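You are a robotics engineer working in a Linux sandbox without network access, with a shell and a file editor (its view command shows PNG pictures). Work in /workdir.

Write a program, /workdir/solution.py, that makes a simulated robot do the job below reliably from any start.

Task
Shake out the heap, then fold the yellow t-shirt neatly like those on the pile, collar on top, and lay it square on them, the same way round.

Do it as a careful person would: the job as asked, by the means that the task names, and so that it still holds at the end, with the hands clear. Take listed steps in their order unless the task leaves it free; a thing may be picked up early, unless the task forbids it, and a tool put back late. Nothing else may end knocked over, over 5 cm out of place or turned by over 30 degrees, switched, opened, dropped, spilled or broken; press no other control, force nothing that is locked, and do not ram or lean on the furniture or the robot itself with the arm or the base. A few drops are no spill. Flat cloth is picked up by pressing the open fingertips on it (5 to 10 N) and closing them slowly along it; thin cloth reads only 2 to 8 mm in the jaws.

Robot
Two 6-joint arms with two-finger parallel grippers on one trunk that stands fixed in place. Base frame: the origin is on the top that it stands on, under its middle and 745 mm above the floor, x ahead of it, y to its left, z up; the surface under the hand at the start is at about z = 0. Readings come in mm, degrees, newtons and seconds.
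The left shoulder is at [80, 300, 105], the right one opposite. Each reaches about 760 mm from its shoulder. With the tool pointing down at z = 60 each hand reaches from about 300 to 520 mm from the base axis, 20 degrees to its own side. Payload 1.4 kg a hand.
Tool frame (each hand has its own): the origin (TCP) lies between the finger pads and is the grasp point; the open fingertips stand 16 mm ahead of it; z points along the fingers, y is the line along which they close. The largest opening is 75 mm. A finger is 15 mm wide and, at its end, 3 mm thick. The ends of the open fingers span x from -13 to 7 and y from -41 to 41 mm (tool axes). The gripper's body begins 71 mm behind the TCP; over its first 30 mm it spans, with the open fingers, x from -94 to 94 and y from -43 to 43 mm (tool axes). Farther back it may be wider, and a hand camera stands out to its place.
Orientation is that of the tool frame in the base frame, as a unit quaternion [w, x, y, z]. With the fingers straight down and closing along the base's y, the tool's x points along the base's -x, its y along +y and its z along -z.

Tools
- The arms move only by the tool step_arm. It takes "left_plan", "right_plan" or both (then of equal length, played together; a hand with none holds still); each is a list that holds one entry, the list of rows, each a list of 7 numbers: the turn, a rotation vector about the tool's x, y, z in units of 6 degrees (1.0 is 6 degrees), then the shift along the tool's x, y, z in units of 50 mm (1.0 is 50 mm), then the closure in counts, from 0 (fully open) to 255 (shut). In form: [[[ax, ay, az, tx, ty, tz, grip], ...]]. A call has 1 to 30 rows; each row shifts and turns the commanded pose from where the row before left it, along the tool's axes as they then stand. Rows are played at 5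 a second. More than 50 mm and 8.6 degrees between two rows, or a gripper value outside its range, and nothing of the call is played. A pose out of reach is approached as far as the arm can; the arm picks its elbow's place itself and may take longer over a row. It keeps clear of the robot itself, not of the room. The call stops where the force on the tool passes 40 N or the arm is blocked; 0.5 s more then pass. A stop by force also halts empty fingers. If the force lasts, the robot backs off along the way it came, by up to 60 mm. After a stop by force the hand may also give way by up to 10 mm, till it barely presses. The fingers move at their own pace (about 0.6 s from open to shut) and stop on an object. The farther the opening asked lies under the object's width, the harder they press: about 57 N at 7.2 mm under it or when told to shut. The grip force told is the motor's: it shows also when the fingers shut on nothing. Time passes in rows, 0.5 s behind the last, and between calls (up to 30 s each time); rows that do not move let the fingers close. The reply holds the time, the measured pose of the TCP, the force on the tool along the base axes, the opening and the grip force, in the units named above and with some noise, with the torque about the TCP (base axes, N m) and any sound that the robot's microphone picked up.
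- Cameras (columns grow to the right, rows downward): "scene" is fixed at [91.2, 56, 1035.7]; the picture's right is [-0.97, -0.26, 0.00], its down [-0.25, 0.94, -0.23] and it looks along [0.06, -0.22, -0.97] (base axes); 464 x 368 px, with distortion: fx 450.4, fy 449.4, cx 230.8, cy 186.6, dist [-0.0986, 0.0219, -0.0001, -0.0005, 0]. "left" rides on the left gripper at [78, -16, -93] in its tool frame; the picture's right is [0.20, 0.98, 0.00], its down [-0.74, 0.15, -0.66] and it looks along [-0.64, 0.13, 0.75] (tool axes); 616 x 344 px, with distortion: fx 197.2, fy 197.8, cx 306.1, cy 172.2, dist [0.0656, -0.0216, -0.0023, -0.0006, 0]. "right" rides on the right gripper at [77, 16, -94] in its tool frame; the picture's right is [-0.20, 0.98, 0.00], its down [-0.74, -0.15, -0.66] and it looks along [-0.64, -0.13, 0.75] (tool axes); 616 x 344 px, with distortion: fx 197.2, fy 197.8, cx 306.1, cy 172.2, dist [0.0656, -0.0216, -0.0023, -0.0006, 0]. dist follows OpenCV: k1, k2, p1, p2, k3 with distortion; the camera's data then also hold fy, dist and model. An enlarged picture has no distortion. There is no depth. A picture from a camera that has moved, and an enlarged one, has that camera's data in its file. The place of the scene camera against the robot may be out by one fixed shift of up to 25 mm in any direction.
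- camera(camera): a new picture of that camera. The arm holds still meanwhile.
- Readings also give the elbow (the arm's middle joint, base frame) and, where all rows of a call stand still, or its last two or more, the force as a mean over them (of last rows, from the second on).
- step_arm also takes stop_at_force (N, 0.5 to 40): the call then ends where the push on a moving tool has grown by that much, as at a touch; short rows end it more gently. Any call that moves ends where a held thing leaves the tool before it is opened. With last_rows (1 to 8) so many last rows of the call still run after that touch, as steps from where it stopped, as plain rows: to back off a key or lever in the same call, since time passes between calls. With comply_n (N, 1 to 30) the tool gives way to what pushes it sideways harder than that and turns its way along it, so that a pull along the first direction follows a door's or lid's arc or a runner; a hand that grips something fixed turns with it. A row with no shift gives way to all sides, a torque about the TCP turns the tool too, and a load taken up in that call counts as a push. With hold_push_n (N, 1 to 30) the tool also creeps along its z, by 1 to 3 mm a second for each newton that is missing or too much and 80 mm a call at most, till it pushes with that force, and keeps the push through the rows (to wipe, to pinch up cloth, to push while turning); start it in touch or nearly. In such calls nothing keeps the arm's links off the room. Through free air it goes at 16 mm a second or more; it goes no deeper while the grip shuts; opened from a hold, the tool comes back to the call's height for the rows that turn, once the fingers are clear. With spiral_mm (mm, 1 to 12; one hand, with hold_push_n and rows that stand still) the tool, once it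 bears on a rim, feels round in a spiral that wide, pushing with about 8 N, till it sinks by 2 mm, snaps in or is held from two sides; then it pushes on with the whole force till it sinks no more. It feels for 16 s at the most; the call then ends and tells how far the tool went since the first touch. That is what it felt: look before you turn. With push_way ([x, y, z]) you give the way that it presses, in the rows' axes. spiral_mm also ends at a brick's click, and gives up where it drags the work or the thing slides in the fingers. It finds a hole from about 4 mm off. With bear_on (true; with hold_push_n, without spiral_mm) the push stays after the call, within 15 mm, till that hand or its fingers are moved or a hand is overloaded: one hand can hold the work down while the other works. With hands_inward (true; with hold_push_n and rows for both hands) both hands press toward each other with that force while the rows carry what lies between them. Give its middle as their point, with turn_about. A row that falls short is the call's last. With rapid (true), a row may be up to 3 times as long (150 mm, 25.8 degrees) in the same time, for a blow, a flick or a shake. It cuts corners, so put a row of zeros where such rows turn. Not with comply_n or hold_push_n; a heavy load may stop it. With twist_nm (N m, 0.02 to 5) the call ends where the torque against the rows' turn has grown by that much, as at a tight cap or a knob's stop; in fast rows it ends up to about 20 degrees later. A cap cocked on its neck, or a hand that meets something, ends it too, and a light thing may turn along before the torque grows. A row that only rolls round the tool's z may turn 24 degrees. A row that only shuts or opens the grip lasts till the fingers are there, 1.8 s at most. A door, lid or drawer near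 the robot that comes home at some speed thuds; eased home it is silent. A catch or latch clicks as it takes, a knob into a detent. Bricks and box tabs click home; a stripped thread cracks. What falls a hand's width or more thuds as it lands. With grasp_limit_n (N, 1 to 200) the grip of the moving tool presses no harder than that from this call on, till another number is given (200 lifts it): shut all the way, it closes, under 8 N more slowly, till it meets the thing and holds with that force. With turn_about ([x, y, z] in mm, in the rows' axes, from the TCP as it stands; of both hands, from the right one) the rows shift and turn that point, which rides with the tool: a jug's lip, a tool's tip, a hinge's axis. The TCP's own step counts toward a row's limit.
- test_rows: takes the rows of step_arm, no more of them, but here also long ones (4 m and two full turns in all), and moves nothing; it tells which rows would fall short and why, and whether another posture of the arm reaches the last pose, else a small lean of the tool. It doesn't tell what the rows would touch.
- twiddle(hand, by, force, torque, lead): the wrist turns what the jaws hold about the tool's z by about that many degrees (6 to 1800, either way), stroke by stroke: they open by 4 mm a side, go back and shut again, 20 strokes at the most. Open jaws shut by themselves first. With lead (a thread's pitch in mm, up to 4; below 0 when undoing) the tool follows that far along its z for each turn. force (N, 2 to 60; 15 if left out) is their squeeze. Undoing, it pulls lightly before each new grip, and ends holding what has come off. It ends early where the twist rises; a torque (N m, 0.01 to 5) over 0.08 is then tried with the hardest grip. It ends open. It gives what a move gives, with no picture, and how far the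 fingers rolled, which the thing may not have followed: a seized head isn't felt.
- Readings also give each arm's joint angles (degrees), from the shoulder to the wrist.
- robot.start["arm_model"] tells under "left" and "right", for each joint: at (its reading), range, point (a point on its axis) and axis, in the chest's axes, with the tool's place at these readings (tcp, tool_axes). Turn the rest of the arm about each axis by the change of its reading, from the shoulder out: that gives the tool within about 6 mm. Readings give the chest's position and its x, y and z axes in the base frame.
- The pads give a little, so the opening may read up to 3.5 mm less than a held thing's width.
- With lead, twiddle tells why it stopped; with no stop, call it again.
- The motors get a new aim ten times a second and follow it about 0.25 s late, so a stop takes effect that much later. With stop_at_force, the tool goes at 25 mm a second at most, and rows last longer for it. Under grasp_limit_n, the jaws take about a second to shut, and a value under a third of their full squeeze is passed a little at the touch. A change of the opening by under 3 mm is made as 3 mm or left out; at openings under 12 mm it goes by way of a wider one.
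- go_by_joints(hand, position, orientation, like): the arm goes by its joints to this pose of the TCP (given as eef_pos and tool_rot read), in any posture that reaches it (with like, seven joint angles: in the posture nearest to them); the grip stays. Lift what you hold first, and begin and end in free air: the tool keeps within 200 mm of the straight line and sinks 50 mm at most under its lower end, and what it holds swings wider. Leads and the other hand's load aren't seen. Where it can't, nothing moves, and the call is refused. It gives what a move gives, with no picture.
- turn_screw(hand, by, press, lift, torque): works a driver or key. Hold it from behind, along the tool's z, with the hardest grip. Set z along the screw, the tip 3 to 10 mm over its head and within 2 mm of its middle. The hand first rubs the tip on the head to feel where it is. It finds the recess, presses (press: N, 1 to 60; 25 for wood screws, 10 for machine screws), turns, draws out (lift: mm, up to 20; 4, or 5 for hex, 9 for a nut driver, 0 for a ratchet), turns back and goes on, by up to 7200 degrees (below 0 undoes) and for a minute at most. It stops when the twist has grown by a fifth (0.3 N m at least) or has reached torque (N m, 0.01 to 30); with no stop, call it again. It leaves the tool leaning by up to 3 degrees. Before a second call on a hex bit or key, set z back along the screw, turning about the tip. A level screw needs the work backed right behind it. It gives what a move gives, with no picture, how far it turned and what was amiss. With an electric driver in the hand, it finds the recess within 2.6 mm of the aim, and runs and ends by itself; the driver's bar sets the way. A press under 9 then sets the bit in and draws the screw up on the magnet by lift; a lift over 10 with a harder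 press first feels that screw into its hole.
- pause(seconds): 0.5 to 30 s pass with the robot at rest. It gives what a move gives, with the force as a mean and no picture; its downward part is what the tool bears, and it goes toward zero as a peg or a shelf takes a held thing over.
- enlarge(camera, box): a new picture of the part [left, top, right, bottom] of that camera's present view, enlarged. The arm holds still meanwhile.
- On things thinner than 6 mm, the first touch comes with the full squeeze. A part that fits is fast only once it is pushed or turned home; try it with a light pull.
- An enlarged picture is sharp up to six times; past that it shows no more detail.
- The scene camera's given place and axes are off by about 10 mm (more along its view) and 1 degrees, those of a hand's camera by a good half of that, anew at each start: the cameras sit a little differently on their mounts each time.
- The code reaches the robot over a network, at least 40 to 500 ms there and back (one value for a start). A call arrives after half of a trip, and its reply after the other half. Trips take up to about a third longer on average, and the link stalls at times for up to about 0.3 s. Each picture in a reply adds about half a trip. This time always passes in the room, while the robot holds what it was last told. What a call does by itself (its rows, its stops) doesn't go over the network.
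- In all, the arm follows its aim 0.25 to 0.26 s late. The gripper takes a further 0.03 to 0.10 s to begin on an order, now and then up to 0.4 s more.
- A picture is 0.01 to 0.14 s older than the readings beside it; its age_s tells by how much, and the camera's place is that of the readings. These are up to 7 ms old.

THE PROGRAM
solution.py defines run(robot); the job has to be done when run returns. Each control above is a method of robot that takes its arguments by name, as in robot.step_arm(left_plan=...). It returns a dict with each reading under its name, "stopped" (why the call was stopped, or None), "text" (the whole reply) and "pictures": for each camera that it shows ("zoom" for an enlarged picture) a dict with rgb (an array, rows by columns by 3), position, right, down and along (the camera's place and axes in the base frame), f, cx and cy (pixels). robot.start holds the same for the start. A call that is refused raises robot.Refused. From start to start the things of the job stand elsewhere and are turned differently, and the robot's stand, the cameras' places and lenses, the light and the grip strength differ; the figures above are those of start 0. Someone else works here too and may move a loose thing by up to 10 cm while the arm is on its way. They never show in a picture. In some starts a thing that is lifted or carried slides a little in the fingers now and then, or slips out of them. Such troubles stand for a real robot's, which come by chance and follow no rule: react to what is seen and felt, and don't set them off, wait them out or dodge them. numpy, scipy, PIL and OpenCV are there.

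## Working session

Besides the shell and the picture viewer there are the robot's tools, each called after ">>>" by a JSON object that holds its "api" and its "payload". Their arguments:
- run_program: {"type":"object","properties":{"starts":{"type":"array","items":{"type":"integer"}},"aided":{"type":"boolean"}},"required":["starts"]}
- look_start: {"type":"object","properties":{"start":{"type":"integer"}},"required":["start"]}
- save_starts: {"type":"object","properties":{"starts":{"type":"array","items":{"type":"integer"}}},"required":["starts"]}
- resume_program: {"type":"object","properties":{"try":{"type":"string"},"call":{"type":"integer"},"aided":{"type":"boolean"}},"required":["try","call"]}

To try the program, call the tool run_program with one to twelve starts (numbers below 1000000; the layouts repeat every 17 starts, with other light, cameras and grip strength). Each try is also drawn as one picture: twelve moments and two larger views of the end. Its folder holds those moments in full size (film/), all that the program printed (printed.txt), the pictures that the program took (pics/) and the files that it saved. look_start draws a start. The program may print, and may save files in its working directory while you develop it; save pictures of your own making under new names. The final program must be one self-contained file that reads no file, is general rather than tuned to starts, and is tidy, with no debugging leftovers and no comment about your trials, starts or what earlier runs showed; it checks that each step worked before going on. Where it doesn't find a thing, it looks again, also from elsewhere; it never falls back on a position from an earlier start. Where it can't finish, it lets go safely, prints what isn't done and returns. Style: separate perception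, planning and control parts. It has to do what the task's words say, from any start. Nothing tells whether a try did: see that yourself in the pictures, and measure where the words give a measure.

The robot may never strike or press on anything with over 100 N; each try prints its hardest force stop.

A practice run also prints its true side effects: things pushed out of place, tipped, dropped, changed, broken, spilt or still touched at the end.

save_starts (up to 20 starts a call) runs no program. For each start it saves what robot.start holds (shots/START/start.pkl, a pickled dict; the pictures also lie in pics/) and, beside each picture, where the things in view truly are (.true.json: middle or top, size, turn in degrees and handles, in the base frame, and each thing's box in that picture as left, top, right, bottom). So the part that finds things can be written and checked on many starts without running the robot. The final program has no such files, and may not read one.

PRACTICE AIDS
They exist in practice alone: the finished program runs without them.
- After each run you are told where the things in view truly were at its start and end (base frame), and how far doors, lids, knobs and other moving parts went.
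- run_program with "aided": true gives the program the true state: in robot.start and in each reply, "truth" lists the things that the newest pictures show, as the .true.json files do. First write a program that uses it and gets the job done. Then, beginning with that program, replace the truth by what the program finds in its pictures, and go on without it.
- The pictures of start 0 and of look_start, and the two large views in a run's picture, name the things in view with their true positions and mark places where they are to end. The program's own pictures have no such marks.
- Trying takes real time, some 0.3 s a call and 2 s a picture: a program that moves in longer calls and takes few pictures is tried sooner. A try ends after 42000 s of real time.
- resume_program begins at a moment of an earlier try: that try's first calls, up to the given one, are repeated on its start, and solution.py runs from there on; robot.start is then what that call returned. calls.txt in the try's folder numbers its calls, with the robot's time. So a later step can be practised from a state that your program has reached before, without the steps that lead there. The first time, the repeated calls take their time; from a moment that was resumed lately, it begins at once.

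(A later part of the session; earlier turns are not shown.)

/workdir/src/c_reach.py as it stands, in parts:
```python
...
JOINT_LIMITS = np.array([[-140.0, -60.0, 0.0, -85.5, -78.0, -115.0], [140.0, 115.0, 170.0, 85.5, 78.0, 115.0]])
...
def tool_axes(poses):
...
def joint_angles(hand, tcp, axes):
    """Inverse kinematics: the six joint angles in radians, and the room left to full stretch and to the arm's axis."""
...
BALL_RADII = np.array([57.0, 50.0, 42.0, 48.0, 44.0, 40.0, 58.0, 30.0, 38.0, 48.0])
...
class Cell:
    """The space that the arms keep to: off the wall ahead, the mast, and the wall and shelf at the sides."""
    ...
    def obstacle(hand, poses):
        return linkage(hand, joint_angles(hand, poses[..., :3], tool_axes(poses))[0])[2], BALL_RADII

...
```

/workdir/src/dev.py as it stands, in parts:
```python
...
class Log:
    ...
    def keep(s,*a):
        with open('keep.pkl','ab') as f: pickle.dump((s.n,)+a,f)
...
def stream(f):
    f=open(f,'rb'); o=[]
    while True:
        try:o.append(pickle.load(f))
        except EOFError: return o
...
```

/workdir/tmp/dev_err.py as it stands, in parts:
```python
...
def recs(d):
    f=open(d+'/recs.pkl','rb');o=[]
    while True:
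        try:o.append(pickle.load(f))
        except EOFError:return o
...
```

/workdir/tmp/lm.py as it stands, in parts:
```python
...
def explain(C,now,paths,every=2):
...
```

View /workdir/tmp/b.png

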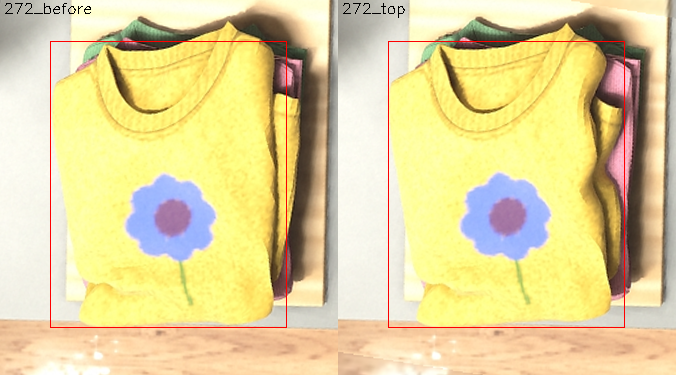

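View /workdir/tmp/c.png

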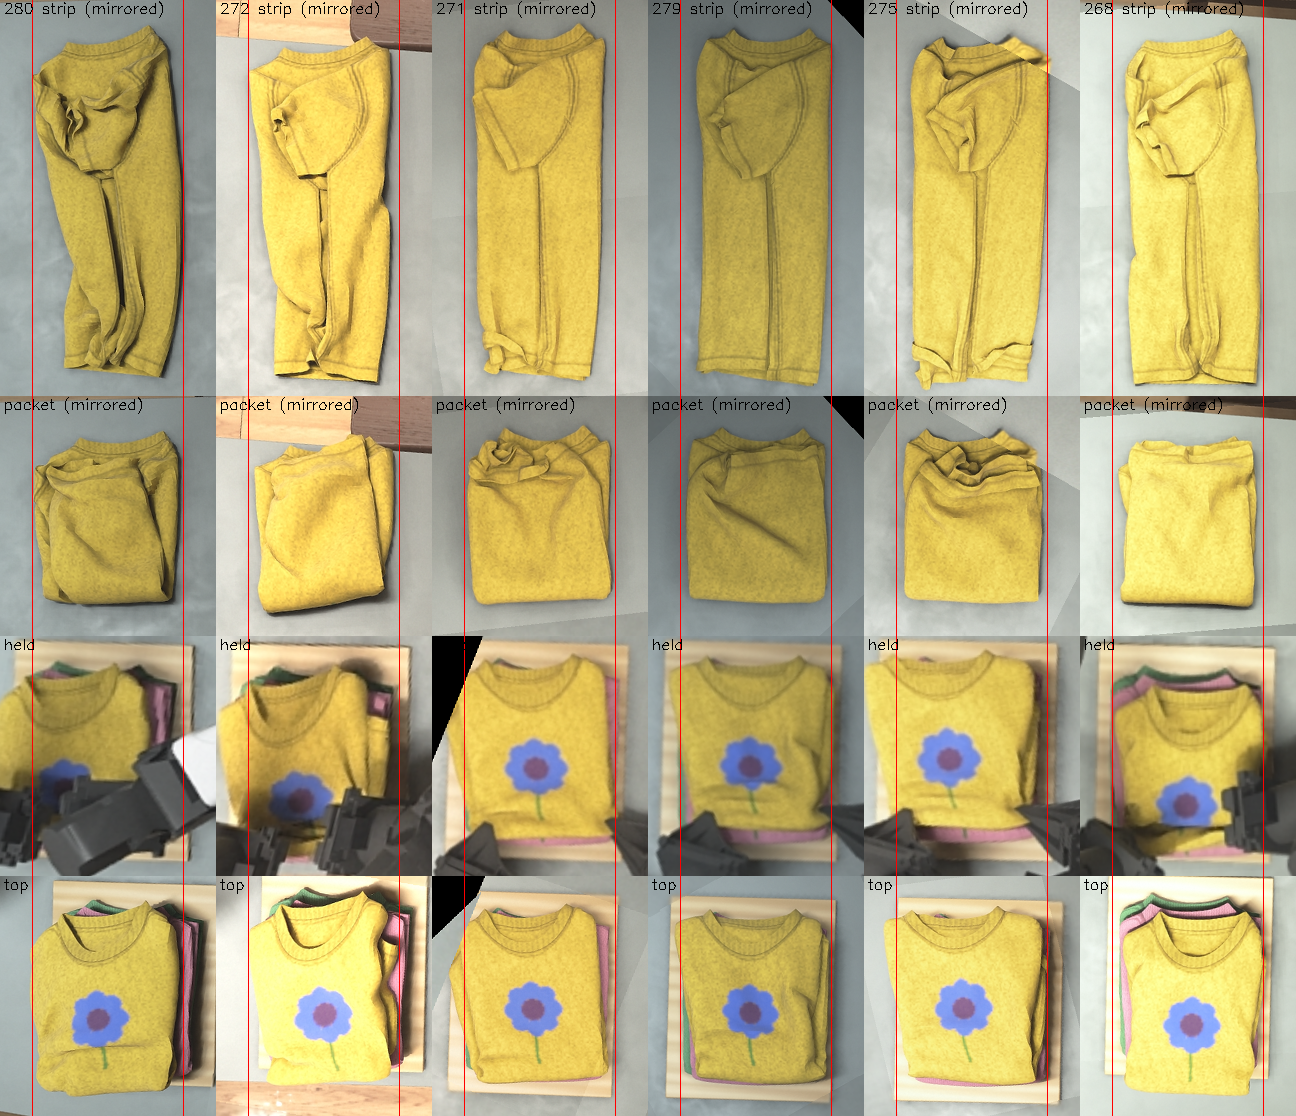

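View /workdir/tmp/a.png

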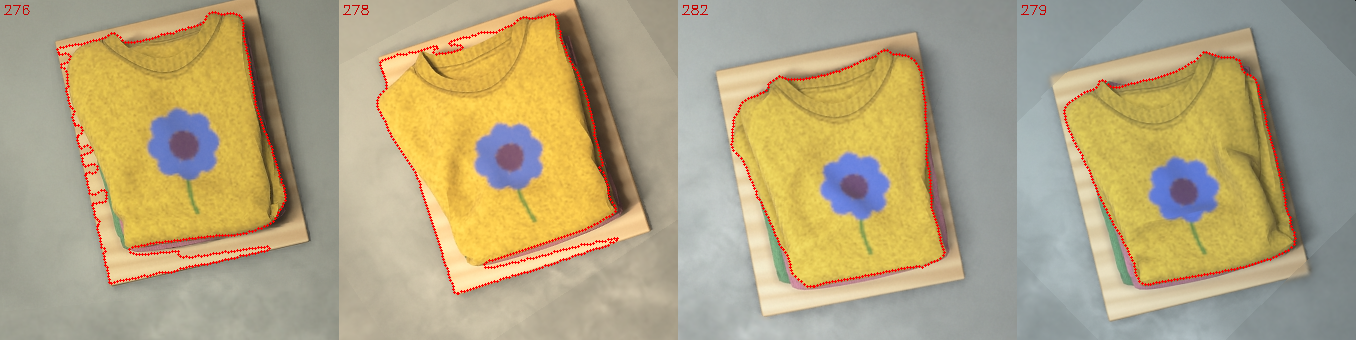

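```bash
cd /workdir/runs; grep -n -B12 -A8 "^227 step_arm" 053_start279/log.txt | cut -c1-520; echo; grep -n -B14 -A3 "Slipped" 053_start276/log.txt | cut -c1-420
```

```text
258-# take {'left': array([359.1, 152.2,  16.6, -55.7,   0.4, -19.1]), 'right': array([255.6, 141.5,  15.5,  52.3,  32.8,  25.2])} {'left': array([ 343. , -172.4,   33.1,   52.3,    4.5,  -23.7]), 'right': array([ 236.7, -186.1,   30.1,  -69.7,   18. ,   49.3])}
259-221 step_arm real=2063 t=365.3 left_plan=4 right_plan=4 | l [389.8, 149.0, 26.4] F=[1, -1, 1] gap=47.7 | r [245.2, 146.4, 25.8] F=[-2, -2, 9] gap=53.6
260-222 step_arm real=2090 t=366.4 left_plan=1 | l [389.4, 148.7, 23.8] F=[2, 0, 8] gap=47.7
261-223 step_arm real=2119 t=367.7 left_plan=2 right_plan=2 | l [383.7, 143.0, 23.4] F=[0, 3, 7] gap=29.8 | r [252.3, 143.5, 25.0] F=[-4, -1, 9] gap=33.2
262-# mid left -0.3 6.2 short 6.5 [0.2 2.7 7.4] 29.8
263-# mid right -0.6 8.8 short 9.4 [-4.  -0.6  9.3] 33.2
264-224 step_arm real=2263 t=374.6 left_plan=4 right_plan=4 | l [374.2, 134.8, 23.7] F=[3, 2, 12] gap=5.0 | r [267.8, 137.0, 25.5] F=[-1, 0, 3] gap=3.7
265-# pinched left SlantScoop 47 lag 1.9 gap 5.0 [0.9 2.  0. ]
266-# pinched right SlantScoop 53 lag 1.4 gap 3.7 [-2.1 -0.4  4.4]
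267-225 camera real=2272 t=None camera=left
268-226 camera real=2284 t=None camera=right
269-# corrected 1.0 {'left': array([ 0.7, -2. ]), 'right': array([-2. ,  0.7])}
270:227 step_arm real=2378 t=380.0 left_plan=15 right_plan=15 rapid=True | l [337.5, -192.9, 54.6] F=[-1, 2, 0] gap=4.7 | r [241.1, -187.8, 34.6] F=[1, -3, 1] gap=3.4 STOP stopped in row 15 (right hand): the force on the tool passed its limit at 40 N (the readin
271-228 step_arm real=2452 t=383.8 left_plan=14 right_plan=14 rapid=True | l [375.7, 134.9, 28.8] F=[0, -1, 2] gap=3.1 | r [268.4, 140.2, 26.0] F=[-1, -2, 3] gap=3.4
272-229 camera real=2460 t=None camera=left
273-230 camera real=2471 t=None camera=right
274-231 camera real=2483 t=None camera=scene
275-232 step_arm real=2516 t=387.3 left_plan=3 right_plan=3 | l [392.1, 146.1, 36.4] F=[-2, 1, 0] gap=40.9 | r [253.8, 150.4, 31.8] F=[0, -2, -1] gap=41.2
276-# opened [38, 38] [3.1, 3.4]
277-233 camera real=2522 t=None camera=left
278-234 camera real=2531 t=None camera=right

142-# pinched right Scoop 37 lag 6.6 gap 1.6 [ 6.7  1.8 -1.4]
143-127 step_arm real=843 t=183.6 right_plan=1 | r [485.5, -67.2, 15.7] F=[3, -1, 9] gap=11.5
144-128 step_arm real=862 t=184.7 right_plan=2 | r [478.7, -68.8, 33.9] F=[-1, -1, -1] gap=11.5
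145-129 step_arm real=888 t=186.2 right_plan=1 | r [491.9, -68.3, 79.1] F=[-1, 0, -1] gap=49.6
146-130 step_arm real=917 t=187.8 right_plan=4 | r [491.6, -66.3, 17.0] F=[0, 0, 2] gap=49.6
147-131 step_arm real=933 t=188.7 right_plan=1 | r [491.1, -65.5, 15.8] F=[3, 0, 12] gap=49.6
148-132 step_arm real=968 t=190.5 right_plan=2 | r [484.9, -63.2, 16.1] F=[2, 1, 12] gap=30.9
149-# mid right -0.2 4.8 short 5.0 [ 2.4  0.9 12. ] 30.9
150-133 step_arm real=1084 t=196.9 right_plan=4 | r [480.5, -61.8, 15.9] F=[0, -2, 9] gap=1.9
151-# pinched right Scoop 37 lag 6.6 gap 1.9 [ 1.6  7.8 -1.3]
152-134 step_arm real=1107 t=198.2 left_plan=12 right_plan=12 rapid=True | l [445.6, 228.4, 119.8] F=[2, 0, 0] gap=2.9 | r [473.4, -80.7, 129.8] F=[0, -1, 0] gap=0.3 STOP stopped in row 3 (right hand): the held thing left the tool; the commanded pose is now the
153-135 step_arm real=1127 t=199.4 left_plan=2 | l [442.9, 229.4, 97.6] F=[1, 0, 1] gap=2.9
154-136 step_arm real=1149 t=200.7 left_plan=1 | l [443.8, 229.1, 97.5] F=[0, 0, 1] gap=39.8
155-137 step_arm real=1151 t=202.1 left_plan=3 | l [445.6, 228.7, 157.5] F=[-3, 0, -2] gap=39.8
156:# Slipped
157-138 step_arm real=1153 t=204.9 left_plan=10 right_plan=10 rapid=True | l [438.6, 318.8, 106.0] F=[0, 0, 1] gap=39.8 | r [448.2, -299.7, 120.6] F=[1, 0, 0] gap=0.3
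158-139 go_by_joints real=1154 t=205.9 hand=left position=[438.29951311288676, 317.66381596234237, 105.91256260607851] orientation=[0.5313195466688609, -0.015557276332288919, 0.8469956503969185, 0.007475204974974792] like=[-3.2, -14.1, 0.0, 143.7, -13.5, 89.1, -0.5]
159-140 go_by_joints real=1155 t=206.8 hand=right position=[447.8084808928513, -298.9946740113933, 120.91494695728757] orientation=[0.5600532065405099, -0.04953551507275901, 0.8267831541401587, -0.017783549145766978] like=[0.3, -14.3, 0.0, 144.3, -18.3, 89.1, -5.9]
```

```bash
cd /workdir; cat src/e_arms.py src/f_station.py; cat runs/053_*/printed.txt | grep -v "^#" | sort | uniq -c | sort -rn | head -5
```

```text
from c_reach import *
# =============================================================================
# Control: the arms
# =============================================================================


class Arms:
    """Keeps the commanded poses of both hands and plays planned paths."""

    def __init__(self, robot):
        self.robot = robot
        self.cell = Cell()
        self.reading = robot.start
        self.aim = {hand: self.read(hand) for hand in SIDE}
        self.now = {hand: self.true_pose(hand, self.aim[hand], 0.0) for hand in SIDE}
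        self.opening = {hand: OPEN for hand in SIDE}
        self.way_back, self.adrift = {}, set(SIDE)

    def read(self, hand):
        """The TCP and the tool's axes as the motors tell them."""
        return (np.array(self.reading[hand + "_eef_pos"]),
                Rotation.from_quat(self.reading[hand + "_tool_rot"], scalar_first=True).as_matrix())

    def true_pose(self, hand, tool, near_spin):
        return pose_from_axes(*offset_tool(hand, *tool, self.cell.offsets[hand]), near_spin)

    def measured(self, hand):
        return self.true_pose(hand, self.read(hand), self.now[hand][3])

    def set_offsets(self, offsets):
        self.cell.offsets = offsets
        self.now = {hand: self.true_pose(hand, self.aim[hand], self.now[hand][3]) for hand in SIDE}

    def gap(self, hand):
        return self.reading[hand + "_finger_gap"]

    def holds(self, hand):
        return self.opening[hand] == 0 and self.gap(hand) >= EMPTY_GAP

    def force(self, hand):
        return np.array(self.reading[hand + "_contact_force"])

    def move(self, keys, pace=70.0, firm=(), opening=None, turn_pace=20.0, **options):
        """Moves the hands through their key poses, `pace` mm a row."""
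        paths = self.cell.rows(self.now, keys, firm, pace, turn_pace)
        if paths is None:
            raise NoWay(f"no clear path for the {' and '.join(keys)} hand")
        self.play(paths, opening, **options)

    def play(self, paths, opening=None, **options):
        """Plays paths that begin at the present poses; `opening` gives a hand one opening, or one a row."""
        count = len(next(iter(paths.values()))) - 1
        gaps = {hand: np.broadcast_to((opening or {}).get(hand, self.opening[hand]), count) for hand in paths}
        done, restarts, holding = 0, 0, list(filter(self.holds, paths))
        while done < count:
            part = {hand: np.vstack([self.now[hand], path[done + 1:done + 25]]) for hand, path in paths.items()}
            played, trouble = self.send(part, {hand: gaps[hand][done:done + 24] for hand in paths}, options)
            done += played
            self.way_back = {hand: np.vstack([self.now[hand], path[max(done - 1, 0)::-1]]) for hand, path in paths.items()}
            if any(self.opening[hand] == 0 and not self.holds(hand) for hand in holding):
                raise Slipped("the shirt slipped from the fingers")
            if trouble and "left the tool" in trouble and restarts < 5:
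                restarts += 1
            elif trouble and "stop_at_force" in options:
                return
            elif trouble and "out of reach" in trouble and restarts < 5:
                restarts, done = restarts + 1, done + 1
            elif trouble:
                if "blocked" in trouble:
                    self.send({hand: path[:3] for hand, path in self.way_back.items()},
                              {hand: np.full(2, self.opening[hand]) for hand in paths}, {})
                raise (Bumped if "force" in trouble or "blocked" in trouble else Setback)(trouble)

    def send(self, paths, gaps, options):
        """One call of step_arm: gives the number of rows that were played in full, and what cut it short."""
        cuts = np.ceil(spacing(paths, 140.0, 18.0) * 0.8 + 1e-6)
        for path in paths.values():
            turns = Rotation.from_matrix(tool_axes(path))
            cuts = np.maximum.reduce([cuts, np.ceil(np.degrees((turns[:-1].inv() * turns[1:]).magnitude()) / 23.5),
                                      np.ceil(np.linalg.norm(np.diff(path[:, :3], axis=0), axis=1) / 140.0)])
        cuts = cuts[np.cumsum(cuts) <= 30]
        ticks = np.interp(np.arange(cuts.sum() + 1), np.r_[0, np.cumsum(cuts)], np.arange(len(cuts) + 1))
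        rows, aims = {}, {}
        for hand, path in paths.items():
            path = resample(path, ticks)
            points, axes = offset_tool(hand, path[:, :3], tool_axes(path), -self.cell.offsets[hand])
            points[0], axes[0] = self.aim[hand]
            aims[hand], turns = list(zip(points, axes)), Rotation.from_matrix(axes)
            rows[hand] = np.c_[(turns[:-1].inv() * turns[1:]).as_rotvec(degrees=True) / 6.0,
                               turns[:-1].inv().apply(np.diff(points, axis=0)) / 50.0,
                               np.round(255 * (1 - np.clip(gaps[hand][ticks[:-1].astype(int)] / OPEN, 0, 1)))]
        every = np.vstack(list(rows.values()))
        if np.linalg.norm(every[:, :3], axis=1).max() > 1.42 or np.linalg.norm(every[:, 3:6], axis=1).max() > 0.99:
            options = dict(options, rapid=True)
        self.reading = self.robot.step_arm(**{hand + "_plan": [part.tolist()] for hand, part in rows.items()}, **options)
        short = "; ".join(line for line in self.reading["text"].splitlines() if "out of reach" in line)
        trouble = self.reading["stopped"] or short
        row = re.search(r"row (\d+)", trouble)
        last = min(int(row.group(1)), len(ticks) - 1) if row else len(ticks) - 1
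        played = int(ticks[last - bool(trouble)])
        for hand, path in paths.items():
            self.aim[hand], self.now[hand] = aims[hand][last], resample(path, [ticks[last]])[0]
            self.opening[hand] = float(gaps[hand][min(played, len(cuts) - 1)])
        for hand in SIDE:
            if self.reading["stopped"] or hand + " hand" in short:
                self.aim[hand], self.now[hand] = self.read(hand), self.measured(hand)
                self.adrift.add(hand)
        return played, trouble

    def follow(self, legs, opening):
        """Plays paths through free air, where an aim that is only roughly known can be put right."""
        for paths in legs:
            self.play(paths, opening)
        for hand in sorted(self.adrift.intersection(set().union(*legs))):
            self.settle(hand)

    def grip(self, opening, **options):
        self.play({hand: np.tile(self.now[hand], (2, 1)) for hand in opening}, opening, **options)

    def settle(self, hand):
        """Sets the robot's aim to the one kept here. Rows are relative, so the two part at a stop and while the hand pushes."""
        tcp, axes = self.aim[hand]
        try:
            self.reading = self.robot.go_by_joints(
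                hand=hand, position=tcp.tolist(), orientation=Rotation.from_matrix(axes).as_quat(scalar_first=True).tolist(),
                like=self.reading[hand + "_joint angles"])
            self.adrift.discard(hand)
        except self.robot.Refused as refusal:
            self.robot.note('refused', refusal)  # DEV
            self.aim[hand] = (self.read(hand)[0], axes)
            self.now[hand] = self.true_pose(hand, self.aim[hand], self.now[hand][3])
            self.adrift.add(hand)
from d_calib import *
from e_arms import *
from i_plans import *
# =============================================================================
# Control: looking and calibrating
# =============================================================================

GLANCES = ((380, 320, 90, 40), (360, 310, 105, 45), (380, 280, 45, 20))
SPOTS = ((385, 250, None), (370, 250, -90), (460, 240, 0), (470, 180, None), (430, 110, 80), (480, -40, -40),
         (320, -130, 30), (270, 30, -20), (380, 20, -90))


class Station:
    """The robot's senses and its basic moves."""

    def __init__(self, robot):
        self.robot = robot
        self.arms = Arms(robot)
        self.cell = self.arms.cell
        self.calibration = Calibration(View(robot.start["pictures"]["scene"]))

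    def travel(self, targets, height=130.0, opening=None):
        """Brings empty hands to new poses over the top of what lies on the table."""
        for more in (0.0, 60.0):
            legs = self.cell.route(self.arms.now, targets, height + more)
            if legs is None:
                break
            with contextlib.suppress(Bumped):
                return self.arms.follow(legs, opening)
        raise NoWay(f"no clear path for the {' and '.join(targets)} hand")

    def rise(self, hands, height=60.0):
        """Moves the hands straight up, or down if the height is below 0, as far as there is room."""
        for share in (1.0, 0.6, 0.3):
            with contextlib.suppress(NoWay):
                return self.arms.move({hand: [self.arms.now[hand] + share * height * UP] for hand in hands}, pace=20.0)

    def park(self, hands=tuple(SIDE)):
        away = {hand: park_pose(hand) for hand in hands if abs(self.arms.now[hand] - park_pose(hand)).max() > 25}
        if away:
            self.travel(away)

    def stand_clear(self, hand):
        """Takes both hands away from the pile while it stands before this one."""
        self.travel({hand: pose([300, 480 * SIDE[hand]], 170, 40 * SIDE[hand], 20), OTHER[hand]: park_pose(OTHER[hand])}, 170)

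    def withdraw(self):
        self.travel({hand: park_pose(hand) + 100 * (side == self.cell.open_side) * UP for hand, side in SIDE.items()}, 170,
                    dict.fromkeys(SIDE, OPEN))

    def other_arm(self, hand):
        return self.cell.obstacle(OTHER[hand], self.arms.now[OTHER[hand]])

    def picture(self, camera):
        return self.robot.camera(camera=camera)["pictures"][camera]

    def scene(self):
        return self.calibration.scene_view(self.picture("scene"))

    def zoom(self, scene, middle, scale):
        half = scene.size / scale / 2
        middle = np.clip(middle, half, scene.size - half)
        box = [int(round(v)) for v in (*(middle - half), *(middle + half))]
        return self.calibration.scene_view(self.robot.enlarge(camera="scene", box=box)["pictures"]["zoom"])

    def hand_view(self, hand):
        return self.calibration.hand_view(self.picture(hand), hand, self.arms.read(hand), self.arms.gap(hand))

    def view_from_above(self, hand, point, radius=PILE_RADIUS):
        for target in viewing_poses(self.cell, hand, point, radius, self.other_arm(hand)):
            with contextlib.suppress(NoWay):
                self.travel({hand: target}, 190, {hand: SHUT})
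                return self.hand_view(hand)
        raise NoWay("the hand's camera cannot get over what it should see")

    def scene_map(self, colour, z, scale=3.2):
        """The level z, from the scene picture and enlarged tiles of the shirt of that colour."""
        scene = self.scene()
        pixels = scene.pixels(at_height(Cloth([TableMap([scene], z)], colour).outline, z))
        low, high = np.maximum(pixels.min(0) - 6, 0), np.minimum(pixels.max(0) + 6, scene.size)
        counts = np.ceil((high - low) / (scene.size / scale - 3)).astype(int)
        tiles = [self.zoom(scene, low + (high - low) * (np.array(tile) + 0.5) / counts, scale) for tile in np.ndindex(*counts)]
        return TableMap([scene, *tiles], z)

    def look(self, z=4.0):
        """The yellow shirt on the table; a hand's camera shows what the scene camera's view cuts off."""
        self.park()
        maps = [self.scene_map(yellow, z)]
        cloth = Cloth(maps)
        for _ in range(2):
            cut = cloth.outline[largest_patch(~lookup(cloth.seen, cloth.outline))]
            if len(cut) < 25:
                break
            point = cut.mean(0) + 30 * unit(cut.mean(0) - cloth.centre)
            hand = "left" if point[1] + 100 * self.cell.open_side > 0 else "right"
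            with contextlib.suppress(NoWay):
                maps.append(TableMap([self.view_from_above(hand, point, 70.0)], z))
                cloth = Cloth(maps)
                self.park()
        return cloth

    def look_at_pile(self, hand, place, colour, z):
        """The top shirt of the pile near a place; that hand's camera shows what the scene camera cannot."""
        maps, rim = [], place + PILE_RADIUS * direction(np.arange(0, 360, 30)).T
        if abs(place[1]) < 380:
            with contextlib.suppress(Setback):
                self.stand_clear(hand)
                maps.append(self.scene_map(colour, z))
        if not maps or not lookup(maps[0].seen, rim).all():
            maps.append(TableMap([self.view_from_above(hand, place)], z))
        return Cloth(maps, colour)

    def spot_pile(self):
        """Glances to both sides with the hand cameras; gives the hand on the pile's side and about where the pile is."""
        for x, y, spin, way in GLANCES:
            self.travel({hand: np.array([x, y * side, 150, spin * side, *(60 * direction(way * side))])
                         for hand, side in SIDE.items()})
            found = {hand: patch_in(View(self.picture(hand)), pink, PILE_TOP + 20) for hand in SIDE}
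            self.robot.note('spotted', found)  # DEV
            hand = max(found, key=lambda hand: found[hand][0])
            if found[hand][0] > 3000:
                way = found[hand][1] - foot(hand)
                return hand, foot(hand) + np.clip(np.linalg.norm(way), 300, 400) * unit(way)
        raise Setback("the pile is nowhere to be seen")

    def touch_table(self, hand):
        """Lowers the shut fingers until they meet the table."""
        above = self.arms.now[hand] - (tips_of(self.arms.now[hand])[2] - 34) * UP
        if self.arms.now[hand][2] > above[2] + 10:
            self.arms.move({hand: [above]}, pace=20.0, firm=[0])
        self.arms.play({hand: above - np.linspace(0, tips_of(above)[2] + 16, 12)[:, None] * UP}, stop_at_force=6)
        tcp, axes = self.arms.read(hand)
        if self.arms.reading["stopped"] and tcp[2] + FINGERTIP * axes[2, 2] < 30:
            self.calibration.add_touch(hand, (tcp, axes))

    def sight_fingertips(self, hand, scene):
        tool, tip = self.arms.read(hand), tips_of(self.arms.now[hand])
        if scene.shows(tip, 4):
            zoom = self.zoom(scene, scene.pixels(tip), 4.5)
            pixel = find_fingertips(zoom, *tool)
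            if pixel is not None:
                self.calibration.add_sighting(hand, tool, zoom.rays(pixel)[0])

    def calibrate(self, pile):
        """Shows the fingertips to the scene camera and touches the table with them, clear of shirt and pile."""
        self.park()
        scene = self.scene()
        cloth = Cloth([TableMap([scene])])
        for hand, side in SIDE.items():
            for x, y, way in SPOTS:
                spot = np.array([x, y * side])
                bare = lookup(cloth.inside, spot) < -85
                tip = np.array([*spot, (36.0 if way is None else 70.0) if bare else 150.0])
                if way is None:
                    target = on_tips(pose(spot, tip[2], bearing(spot - foot(hand)), 6.0)) if bare else None
                else:
                    target = showing_pose(self.cell, hand, tip, way * side, scene.position, self.other_arm(hand))
                if target is None:
                    continue
                balls = self.cell.obstacle(hand, target)[0]
                over = np.maximum(lookup(cloth.inside, balls) + 30, PILE_RADIUS - np.linalg.norm(balls[:, :2] - pile, axis=1))
                if bare and ((balls[:, 2] - BALL_RADII < 100) & (over + BALL_RADII > 0))[:-1].any():
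                    bare, target = False, target + (150.0 - tip[2]) * UP
                with contextlib.suppress(Setback):
                    self.travel({hand: target}, opening={hand: SHUT})
                    if way is not None:
                        self.sight_fingertips(hand, scene)
                    if bare:
                        self.touch_table(hand)
            self.park([hand])
        self.calibration.fit()
        self.arms.set_offsets(self.calibration.offsets)

    def survey(self, cloth, frame, count):
        """Betters the calibration by looking at the shirt's flat edge with the hands' cameras."""
        points, outward = flat_edge(cloth, frame)
        if len(points) < 25:
            return
        shots = {hand: [] for hand in SIDE}
        for hand in SIDE:
            for target in survey_poses(self.cell, hand, self.arms.now, points, outward, count):
                with contextlib.suppress(NoWay):
                    self.travel({hand: target}, 90, {hand: OPEN})
                    shots[hand].append((self.arms.read(hand), self.picture(hand)))
            self.park([hand])
        self.calibration.add_survey(shots, points, outward)
        self.arms.set_offsets(self.calibration.offsets)
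        self.robot.keep('state', self.cell.offsets, self.calibration.values)  # DEV
        self.robot.note('survey', [len(e) for e in self.calibration.evidence.values()], self.calibration.values * Calibration.SPREAD)  # DEV
     12 The shirt lies folded on the pile.
     12                                                                                                                                                                                                                                                                                                                                                                                                                                                                                                                                                                                                                                                                                                                                                                                                                                                                                                                                                                                                                                                                                                                                                                                                                                                                                                                                                                                                                                                                                                                                                                                                                                                                                                                                                                                                                                                                                                                                                                                                                                                                                                                                                                                                             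                                                                                                                                                                                                                                                                                                                                                                                        
```

```bash
cd /workdir/runs; grep "^227 step_arm" 053_start279/log.txt | cut -c150-1200; grep -n "^227" -A3 053_start279/calls.txt | cut -c1-600; for d in 05[23]_*; do s=${d##*start}; case $((s%17)) in 3|4|6|7|9|10|14|16) grep -B8 "pinched left SlantScoop" $d/log.txt | grep "# take" | sed "s/.*} {/$s /; s/array//g";; esac; done; cd ../tmp; python - <<'EOF'
from lm import *
from i_plans import *
d='/workdir/runs/053_start279'
R=stream(d+'/recs.pkl'); print(type(R[0]),len(R))
r=[x for x in R if x[0]==227] if isinstance(R[0],tuple) else R[226:227]
print(str(r)[:200]); import re; print(re.findall(r"stopped in row.{0,600}",str(r))[:1])
cell=Cell(); cell.open_side=1; cell.offsets=[k for k in stream(d+'/keep.pkl') if k[1]=='state'][-1][2]
now={'left': np.array([ 343. , -172.4,   33.1,   52.3,    4.5,  -23.7]), 'right': np.array([ 234.7, -185.4,   30.1,  -69.7,   18. ,   49.3])}
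explain(cell,now,{h:np.array([p]) for h,p in now.items()},1)
print(cell.obstacle('right',now['right'])[0],BALL_RADII)
print(np.degrees(joint_angles('right',now['right'][:3],tool_axes(now['right']))[0]),JOINT_LIMITS,cell.offsets)
EOF
```

```text
3, 1] gap=3.4 STOP stopped in row 15 (right hand): the force on the tool passed its limit at 40 N (the readin
227:227 380.0 s step_arm
228-228 383.8 s step_arm
229-229 384.1 s camera
230-230 384.7 s camera
259 'left': ([ 347.2, -175.5,   33.1,   48.3,   -2.5,  -29.9]), 'right': ([ 243.8, -196.6,   28.4,  -47.7,   27.5,   41.2])}
262 'left': ([ 348.4, -173.6,   33.1,   58.3,    4.8,  -26.5]), 'right': ([ 252. , -195.9,   28.5,  -53.7,   29.2,   41.3])}
264 'left': ([ 350.4, -171.8,   33.1,   52.7,    2.2,  -26.8]), 'right': ([ 248. , -186.8,   28.5,  -50.3,   24.1,   46.1])}
265 'left': ([ 346.7, -177.4,   33.1,   55.6,    3.6,  -26.7]), 'right': ([ 238.9, -196.6,   28.4,  -48.4,   27.9,   40.9])}
269 'left': ([ 335.1, -174.3,   33.1,   51.9,    1.8,  -26.8]), 'right': ([ 239.5, -187.8,   28.5,  -54.1,   27.1,   44.4])}
275 'left': ([ 337. , -170.3,   33.1,   52.9,   -0.1,  -30. ]), 'right': ([ 245.9, -187. ,   28.5,  -51.1,   24.8,   45.7])}
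276 'left': ([ 343.6, -171.7,   33.1,   53.7,    0.3,  -30. ]), 'right': ([ 240.7, -188.7,   28.5,  -49.3,   26. ,   43.4])}
278 'left': ([ 350.3, -165.4,   33.1,   55.5,    3.5,  -26.7]), 'right': ([ 245.2, -185.5,   28.5,  -47.5,   21.9,   47.2])}
279 'left': ([ 343. , -172.4,   33.1,   52.3,    4.5,  -23.7]), 'right': ([ 236.7, -186.1,   30.1,  -69.7,   18. ,   49.3])}
279 'left': ([ 336.9, -173.3,   33.1,   51.8,    1.8,  -26.8]), 'right': ([ 239.4, -186.4,   28.5,  -53.2,   26.4,   44.8])}
<class 'tuple'> 378
[(227, 'step_arm', {'left_plan': [[[0.03738127732916908, -0.06353403192398828, -1.1851228051990488, -0.5239429187486607, -0.2631427510006089, -0.5183842343105146, 255.0], [0.015899095077798988, -0.043
['stopped in row 15 (right hand): the force on the tool passed its limit at 40 N (the readings are from after the stop); the commanded pose is now the measured one\', \'text\': "time_s: 380.0\\nleft_eef_pos: [337.5, -192.9, 54.6]\\nleft_tool_rot: [-0.07, -0.39, 0.886, -0.24]\\nleft_contact_force: [-1.0, 1.8, -0.4]\\nleft_ft_torque: [-0.02, 0.05, 0.01]\\nleft_finger_gap: 4.7\\nleft_grip_force: 6.4\\nleft_joint angles: [52.3, 44.4, 0.0, 68.7, 41.3, 75.9, 103.0]\\nleft_elbow: [185.1, 137.9, 293.9]\\nright_eef_pos: [241.1, -187.8, 34.6]\\nright_tool_rot: [-0.079, 0.503, 0.739, 0.441]\\nright_contact_force: [0.6, -2.9, 1.1]\\nri']
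0  [343, -172, 33, 52, 4, -24] j6:9 rm30 cl39 | [235, -185, 30, -70, 18, 49] j3:9 rm21 cl14 | 51 [7, 6]
[[  36.1 -293.9  365.2]
 [ 112.1 -313.4  346.2]
 [ 151.7 -323.5  270.6]
 [ 200.1 -335.9  178.2]
 [ 271.7 -354.3  113.1]
 [ 209.2 -338.3  104.8]
 [ 227.3 -288.9   64.4]
 [ 188.  -201.6  142.1]
 [ 231.4 -232.1   45.4]
 [  48.1 -296.9  235.1]] [57. 50. 42. 48. 44. 40. 58. 30. 38. 48.]
[-14.4  -9.7 161.4  21.   52.1  58.9] [[-140.   -60.     0.   -85.5  -78.  -115. ]
 [ 140.   115.   170.    85.5   78.   115. ]] {'left': array([ 0. , -0. ,  0. ,  0. ,  0.1, -0. ]), 'right': array([ 0.,  0., -0.,  0.,  0.,  0.])}
```

```bash
cd /workdir; sed -n 1,260p src/c_reach.py
```

```text
from g_shirt import *
# =============================================================================
# Planning: the arms' reach and paths
# =============================================================================
# A pose is (x, y, z, spin, lean_x, lean_y): the tool points down, is spun about the
# vertical, and is then leant so that the fingers point towards (lean_x, lean_y).

UPPER_ARM, FOREARM, FOREARM_OFFSET, WRIST_LINK = 264.0, 245.0, 60.0, 74.0
TOOL_LENGTH, TOOL_OFFSET, FINGERTIP = 166.3, 44.0, 16.0
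# Openings: fingers that are SHUT are not meant to hold anything, those at 0 are.
OPEN, SHUT, EMPTY_GAP = 75.0, -1.0, 0.4
SHOULDER_HEIGHT, SHOULDER_OFFSET = 105.0, 20.0
JOINT_LIMITS = np.array([[-140.0, -60.0, 0.0, -85.5, -78.0, -115.0], [140.0, 115.0, 170.0, 85.5, 78.0, 115.0]])
UP = np.array([0.0, 0.0, 1.0, 0.0, 0.0, 0.0])
LEAN_STEP = 6.0
LEANS = np.stack(np.meshgrid(*[np.arange(-120.0, 121.0, LEAN_STEP)] * 2, indexing="ij"), -1)


def foot(hand):
    return np.array([60.0, 300.0 * SIDE[hand]])


def pose(xy, z, spin, tilt=0.0):
    """A pose whose fingers close along a level line, tilted about that line."""
    return np.array([xy[0], xy[1], z, spin, *(tilt * direction(spin))])


def tool_axes(poses):
    poses = np.asarray(poses, float)
    flat = poses.reshape(-1, 6)
    spin = np.radians(flat[:, 3])
    down = np.zeros((len(flat), 3, 3))
    down[:, 0, 0], down[:, 1, 0] = -np.cos(spin), -np.sin(spin)
    down[:, 0, 1], down[:, 1, 1] = -np.sin(spin), np.cos(spin)
    down[:, 2, 2] = -1.0
    lean = Rotation.from_rotvec(np.c_[flat[:, 5], -flat[:, 4], np.zeros(len(flat))], degrees=True)
    return (lean.as_matrix() @ down).reshape(poses.shape[:-1] + (3, 3))


def on_tips(poses):
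    """The poses moved back so that the fingertips, not the TCP, are at their points."""
    poses = np.array(poses, float)
    axes = tool_axes(poses)
    poses[..., :3] -= FINGERTIP * axes[..., 2]
    poses[..., 2] += 5.5 * abs(axes[..., 2, 0])
    return poses


def tips_of(poses):
    return poses[..., :3] + FINGERTIP * tool_axes(poses)[..., 2]


def stroked(poses, shift, cant):
    """The poses with their fingertips shifted along the line of closing, and canted farther that way."""
    line, poses = direction(poses[..., 3] + 90).T, poses.copy()
    poses[..., :2] += (shift - FINGERTIP * np.radians(cant)) * line
    poses[..., 4:] += cant * line
    return poses


def obliquity(skew):
    """How much longer a stroke has to be that is turned by that angle."""
    return 1 / np.maximum(abs(np.cos(np.radians(skew))), 0.75)


def pose_from_axes(position, axes, near_spin):
    lean = unit(axes[:2, 2]) * np.degrees(np.arccos(np.clip(-axes[2, 2], -1, 1)))
    down = Rotation.from_rotvec([-lean[1], lean[0], 0.0], degrees=True).as_matrix() @ axes
    return np.array([*position, near_spin + wrap(bearing(-down[:2, 0]) - near_spin), *lean])


def dot(a, b):
    return np.einsum("...i,...i", a, b)


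def arm_plane(swing):
    """The level directions along and across the arm, and a function for the directions in its plane."""
    out = np.stack([np.cos(swing), np.sin(swing), np.zeros_like(swing)], -1)
    across = np.stack([-out[..., 1], out[..., 0], out[..., 2]], -1)
    return out, across, lambda angle: np.sin(angle)[..., None] * out + np.cos(angle)[..., None] * UP[:3]


def joint_angles(hand, tcp, axes):
    """Inverse kinematics: the six joint angles in radians, and the room left to full stretch and to the arm's axis."""
    x, y, z = axes[..., 0], axes[..., 1], axes[..., 2]
    rel = tcp - TOOL_OFFSET * x - TOOL_LENGTH * z - [*foot(hand), SHOULDER_HEIGHT]
    swing = np.arctan2(rel[..., 1], rel[..., 0])
    out, across, ray = arm_plane(swing)
    pitch = np.arctan2(-z[..., 2], dot(z, out))
    radius = np.hypot(rel[..., 0], rel[..., 1])
    r, h = radius - SHOULDER_OFFSET - WRIST_LINK * np.cos(pitch), rel[..., 2] + WRIST_LINK * np.sin(pitch)
    span, fore = np.hypot(r, h), np.hypot(FOREARM, FOREARM_OFFSET)
    bend = np.arccos(np.clip((span**2 - UPPER_ARM**2 - fore**2) / (2 * UPPER_ARM * fore), -1, 1))
    shoulder = np.arctan2(r, h) - np.arctan2(fore * np.sin(bend), UPPER_ARM + fore * np.cos(bend))
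    elbow = bend + np.arctan2(FOREARM_OFFSET, FOREARM)
    back = ray(pitch)
    angles = [swing, shoulder, elbow, pitch - shoulder - elbow + np.pi / 2, np.arcsin(np.clip(dot(z, across), -1, 1)),
              np.arctan2(dot(y, back), -dot(x, back))]
    return np.stack(angles, -1), np.minimum((UPPER_ARM + fore - 5 - span) / 2, (radius - 70) / 4)


def linkage(hand, angles):
    """Forward kinematics: the TCP, the tool's axes, and the centres of balls that cover the arm."""
    swing, shoulder, elbow, nod, yaw, roll = np.moveaxis(angles, -1, 0)
    out, across, ray = arm_plane(swing)
    base = np.array([*foot(hand), SHOULDER_HEIGHT])
    joint = base + SHOULDER_OFFSET * out + UPPER_ARM * ray(shoulder)
    along, ahead, back = ray(shoulder + elbow), ray(shoulder + elbow + nod), ray(shoulder + elbow + nod - np.pi / 2)
    bar = joint + FOREARM_OFFSET * ray(shoulder + elbow - np.pi / 2)
    wrist = bar + FOREARM * along + WRIST_LINK * ahead
    yaw, roll = yaw[..., None], roll[..., None]
    z, aside = np.cos(yaw) * ahead + np.sin(yaw) * across, np.cos(yaw) * across - np.sin(yaw) * ahead
    x, y = np.sin(roll) * aside - np.cos(roll) * back, np.cos(roll) * aside + np.sin(roll) * back
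    tcp = wrist + TOOL_OFFSET * x + TOOL_LENGTH * z
    balls = [joint, bar + 54 * along, bar + 140 * along, bar + FOREARM * along, wrist + 65 * back, wrist,
             tcp - TOOL_OFFSET * x - 100 * z, tcp + 78 * x - 16 * SIDE[hand] * y - 93 * z, tcp - 20 * x - 45 * z,
             (base + joint) / 2]
    return tcp, np.stack([x, y, z], -1), np.stack(balls, -2)


def offset_tool(hand, tcp, axes, offsets):
    """Where the tool is when each joint is turned on by its offset."""
    angles = joint_angles(hand, tcp, axes)[0]
    moved, turned_axes, _ = linkage(hand, angles + offsets)
    return tcp + moved - linkage(hand, angles)[0], turned_axes


BALL_RADII = np.array([57.0, 50.0, 42.0, 48.0, 44.0, 40.0, 58.0, 30.0, 38.0, 48.0])
ARM_GAP = 22.0
HAND_BALLS, HAND_RADII, CAMERA_BALL = slice(6, 9), np.array([60.0, 30.0, 55.0]), 7


def resample(path, ticks):
    return np.stack([np.interp(ticks, np.arange(len(path)), column) for column in path.T], 1)


class Cell:
    """The space that the arms keep to: off the wall ahead, the mast, and the wall and shelf at the sides."""
    FRONT, BACK, FLANK = 630.0, -170.0, 425.0
    EAVES, HEADROOM = 188.0, np.array([400.0, 377.0, 370.0, 364.0, 356.0, 356.0, 340.0, 372.0, 360.0, 400.0])

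    def __init__(self):
        self.open_side, self.pile = 0.0, None
        self.offsets = {hand: np.zeros(6) for hand in SIDE}

    def clearance(self, hand, balls):
        x, y, z = balls[..., 0], balls[..., 1], balls[..., 2]
        aside = np.where(y * self.open_side > 0, 0.0, abs(y)) + BALL_RADII
        room = np.minimum.reduce([
            self.FRONT - x - BALL_RADII, x - BALL_RADII - self.BACK, self.FLANK - aside,
            np.maximum(self.EAVES - aside, self.HEADROOM - z), np.hypot(x, y) - BALL_RADII - 35.0, z - BALL_RADII + 8.0])
        if self.pile:
            beside = np.maximum(abs(self.pile.local(balls[..., :2]) - FOLDED_MIDDLE) - FOLDED_SIZE / 2, 0)
            room = np.minimum(room, np.hypot(np.linalg.norm(beside, axis=-1), np.maximum(z - PILE_TOP, 0)) - BALL_RADII + 4.0)
        grip = balls[..., HAND_BALLS, :]
        x, y, z = grip[..., 0], grip[..., 1], grip[..., 2]
        base = np.array([*foot(hand), 105.0])
        upper = balls[..., :1, :] - base
        share = np.clip(((grip - base) * upper).sum(-1) / (upper**2).sum(-1), 0, 1)
        beyond_plate = np.maximum(abs(np.stack([x, abs(y), z], -1) - [60.0, 300.0, 0.0]) - [36.0, 100.0, 20.0], 0)
        own = np.minimum.reduce([
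            np.linalg.norm(grip - base - share[..., None] * upper, axis=-1) - 72.0,
            np.hypot(np.hypot(x - 60.0, abs(y) - 300.0), np.maximum(z - 105.0, 0)) - 76.0,
            np.linalg.norm(beyond_plate, axis=-1) - 38.0,
            np.hypot(np.maximum(np.hypot(x, y) - 55.0, 0), np.maximum(z - 30.0, 0)) - 35.0]) - HAND_RADII
        return np.minimum(room.min(-1), own.min(-1))

    def strain(self, hand, poses, other=None):
        """0 where a pose is comfortable, 1 at the edge of what is allowed, and more beyond it."""
        angles, room = joint_angles(hand, poses[..., :3], tool_axes(poses))
        motors = np.degrees(angles - self.offsets[hand])
        room = np.minimum(room, np.minimum(motors - JOINT_LIMITS[0], JOINT_LIMITS[1] - motors).min(-1))
        balls = linkage(hand, angles)[2]
        gap = self.clearance(hand, balls)
        if other is not None:
            centres, radii = other
            square = ((balls**2).sum(-1)[..., None] + (centres**2).sum(-1)[..., None, :]
                      - 2 * balls @ np.swapaxes(centres, -1, -2))
            between = np.sqrt(np.maximum(square, 0)) - BALL_RADII[:, None] - radii
            gap = np.minimum(gap, between.min((-1, -2)) - ARM_GAP)
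        return np.maximum(np.maximum(1 - room / 5.0, 1 - gap / 10.0), 0.0)

    @staticmethod
    def obstacle(hand, poses):
        return linkage(hand, joint_angles(hand, poses[..., :3], tool_axes(poses))[0])[2], BALL_RADII

    def choices(self, hand, tip, spin, slack=(0, 0), cants=(0.0,), lean=(0.0, 0.0), stroke=(0.0, 0.0)):
        """Poses with the fingertips at a point that can also make a stroke along the line of closing.

        Gives pairs of poses, before and after that, and their costs, cheapest first. A cant raises one of the fingers.
        """
        heading = bearing(tip[:2] - foot(hand))
        spins, tilt, cant = np.reshape(np.meshgrid(spin + np.arange(min(slack), max(slack) + 1, 9), range(-52, 49, 4), cants), (3, -1))
        leans = tilt * direction(spins) + cant * direction(spins + 90)
        poses = on_tips(np.c_[np.tile(tip, (len(spins), 1)), spins, leans.T])
        pairs = np.stack([poses, stroked(poses, stroke[0] * obliquity(spins - spin)[:, None], stroke[1]) - 4 * UP], 1)
        strain = self.strain(hand, pairs).max(1)
        cost = (4 * strain**2 + 1.5 * np.minimum(self.strain(hand, pairs[:, 1] + 70 * UP), 1) + ((spins - spin) / 27)**2
                + ((poses[:, 4:] - lean)**2).sum(1) / 40**2 + ((spins - heading) / 110)**2)
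        order = [k for k in np.argsort(cost) if strain[k] < 0.85 and abs(spins[k] - heading) < 160]
        return pairs[order], cost[order]

    def gaps(self, lefts, rights):
        """The gap between the arms for each pose of the left hand with each pose of the right one."""
        others = self.obstacle("right", rights)[0].reshape(-1, 3)
        return np.array([(cdist(balls, others).reshape(len(balls), len(rights), -1) - BALL_RADII[:, None, None] - BALL_RADII)
                         .min((0, 2)) for balls in self.obstacle("left", lefts)[0]])

    def matches(self, choices, now):
        """Ways to pick one pose for each hand with the arms clear of each other, as (cost, poses), cheapest first."""
        both = {hand: choices.get(hand, (np.tile(now[hand], (1, 2, 1)), np.zeros(1))) for hand in SIDE}
        (lefts, left_cost), (rights, right_cost) = both.values()
        if not len(lefts) or not len(rights):
            return []
        gap = np.minimum(*(self.gaps(lefts[:, k], rights[:, k]) for k in (0, 1)))
        cost = np.where(gap > ARM_GAP + 3, left_cost[:, None] + right_cost + np.maximum(2.5 - gap / 20, 0), np.inf)
        best = zip(*np.unravel_index(np.argsort(cost, axis=None)[:40], cost.shape))
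        return [(cost[i, j], {hand: both[hand][0][k, 0] for hand, k in zip(SIDE, (i, j)) if hand in choices})
                for i, j in best if np.isfinite(cost[i, j])]

    def lean_path(self, hand, path, firm, other):
        """Leans the tool along a path as little as is needed; `firm` marks poses to be kept as they are."""
        if self.strain(hand, path, other).max() < 0.7:
            return path
        shape = LEANS.shape[:2]
        effort = (LEANS**2).sum(-1) / 900.0
        steps = [(i, j) for i in (-1, 0, 1) for j in (-1, 0, 1)]
        pinned = np.flatnonzero(firm)
        total, trace = np.zeros(shape), []
        for k, p in enumerate(path):
            trial = np.broadcast_to(p, shape + (6,)).copy()
            trial[..., 4:] += LEANS
            usable = abs(LEANS).max(-1) <= LEAN_STEP * abs(pinned - k).min()
            usable &= (np.linalg.norm(trial[..., 4:], axis=-1) < 112) & (trial[..., 4:] @ unit(p[:2] - foot(hand)) > -45)
            usable |= effort == 0
            strain = self.strain(hand, trial[usable], (other[0][k], other[1]))
            cost = np.full(shape, 1e9)
            cost[usable] = effort[usable] + 10 * strain**2 + 300 * np.maximum(strain - 0.8, 0)
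            padded = np.pad(total, 1, constant_values=1e12)
            options = np.stack([padded[1 + i:1 + i + shape[0], 1 + j:1 + j + shape[1]] + 1.0 * (i * i + j * j)
                                for i, j in steps])
            trace.append(options.argmin(0))
            total = cost + options.min(0)
        node, leans = np.unravel_index(total.argmin(), shape), []
        for came in trace[::-1]:
            leans.append(LEANS[node])
            node = tuple(np.add(node, steps[came[node]]))
        rough, smooth = path.copy(), path.copy()
        rough[:, 4:] += leans[::-1]
        smooth[:, 4:] += ndimage.gaussian_filter1d(np.array(leans[::-1]), 1.2, axis=0, mode="nearest")
        fine = (self.strain(hand, smooth, other) < np.maximum(self.strain(hand, rough, other), 0.8)) & ~firm
        return np.where(fine[:, None], smooth, rough)

    def worst_strain(self, now, paths):
        """The highest strain on the paths, not counting a strain that they start with and ease."""
        worst = 0.0
        for hand, path in paths.items():
            strain = self.strain(hand, path, self.obstacle(OTHER[hand], paths.get(OTHER[hand], now[OTHER[hand]])))
            eased = np.flatnonzero(strain <= 0.9)
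            worst = max(worst, strain[eased[0] if len(eased) else -1:].max(), 2 * (strain.max() - max(strain[0], 0.5)))
```

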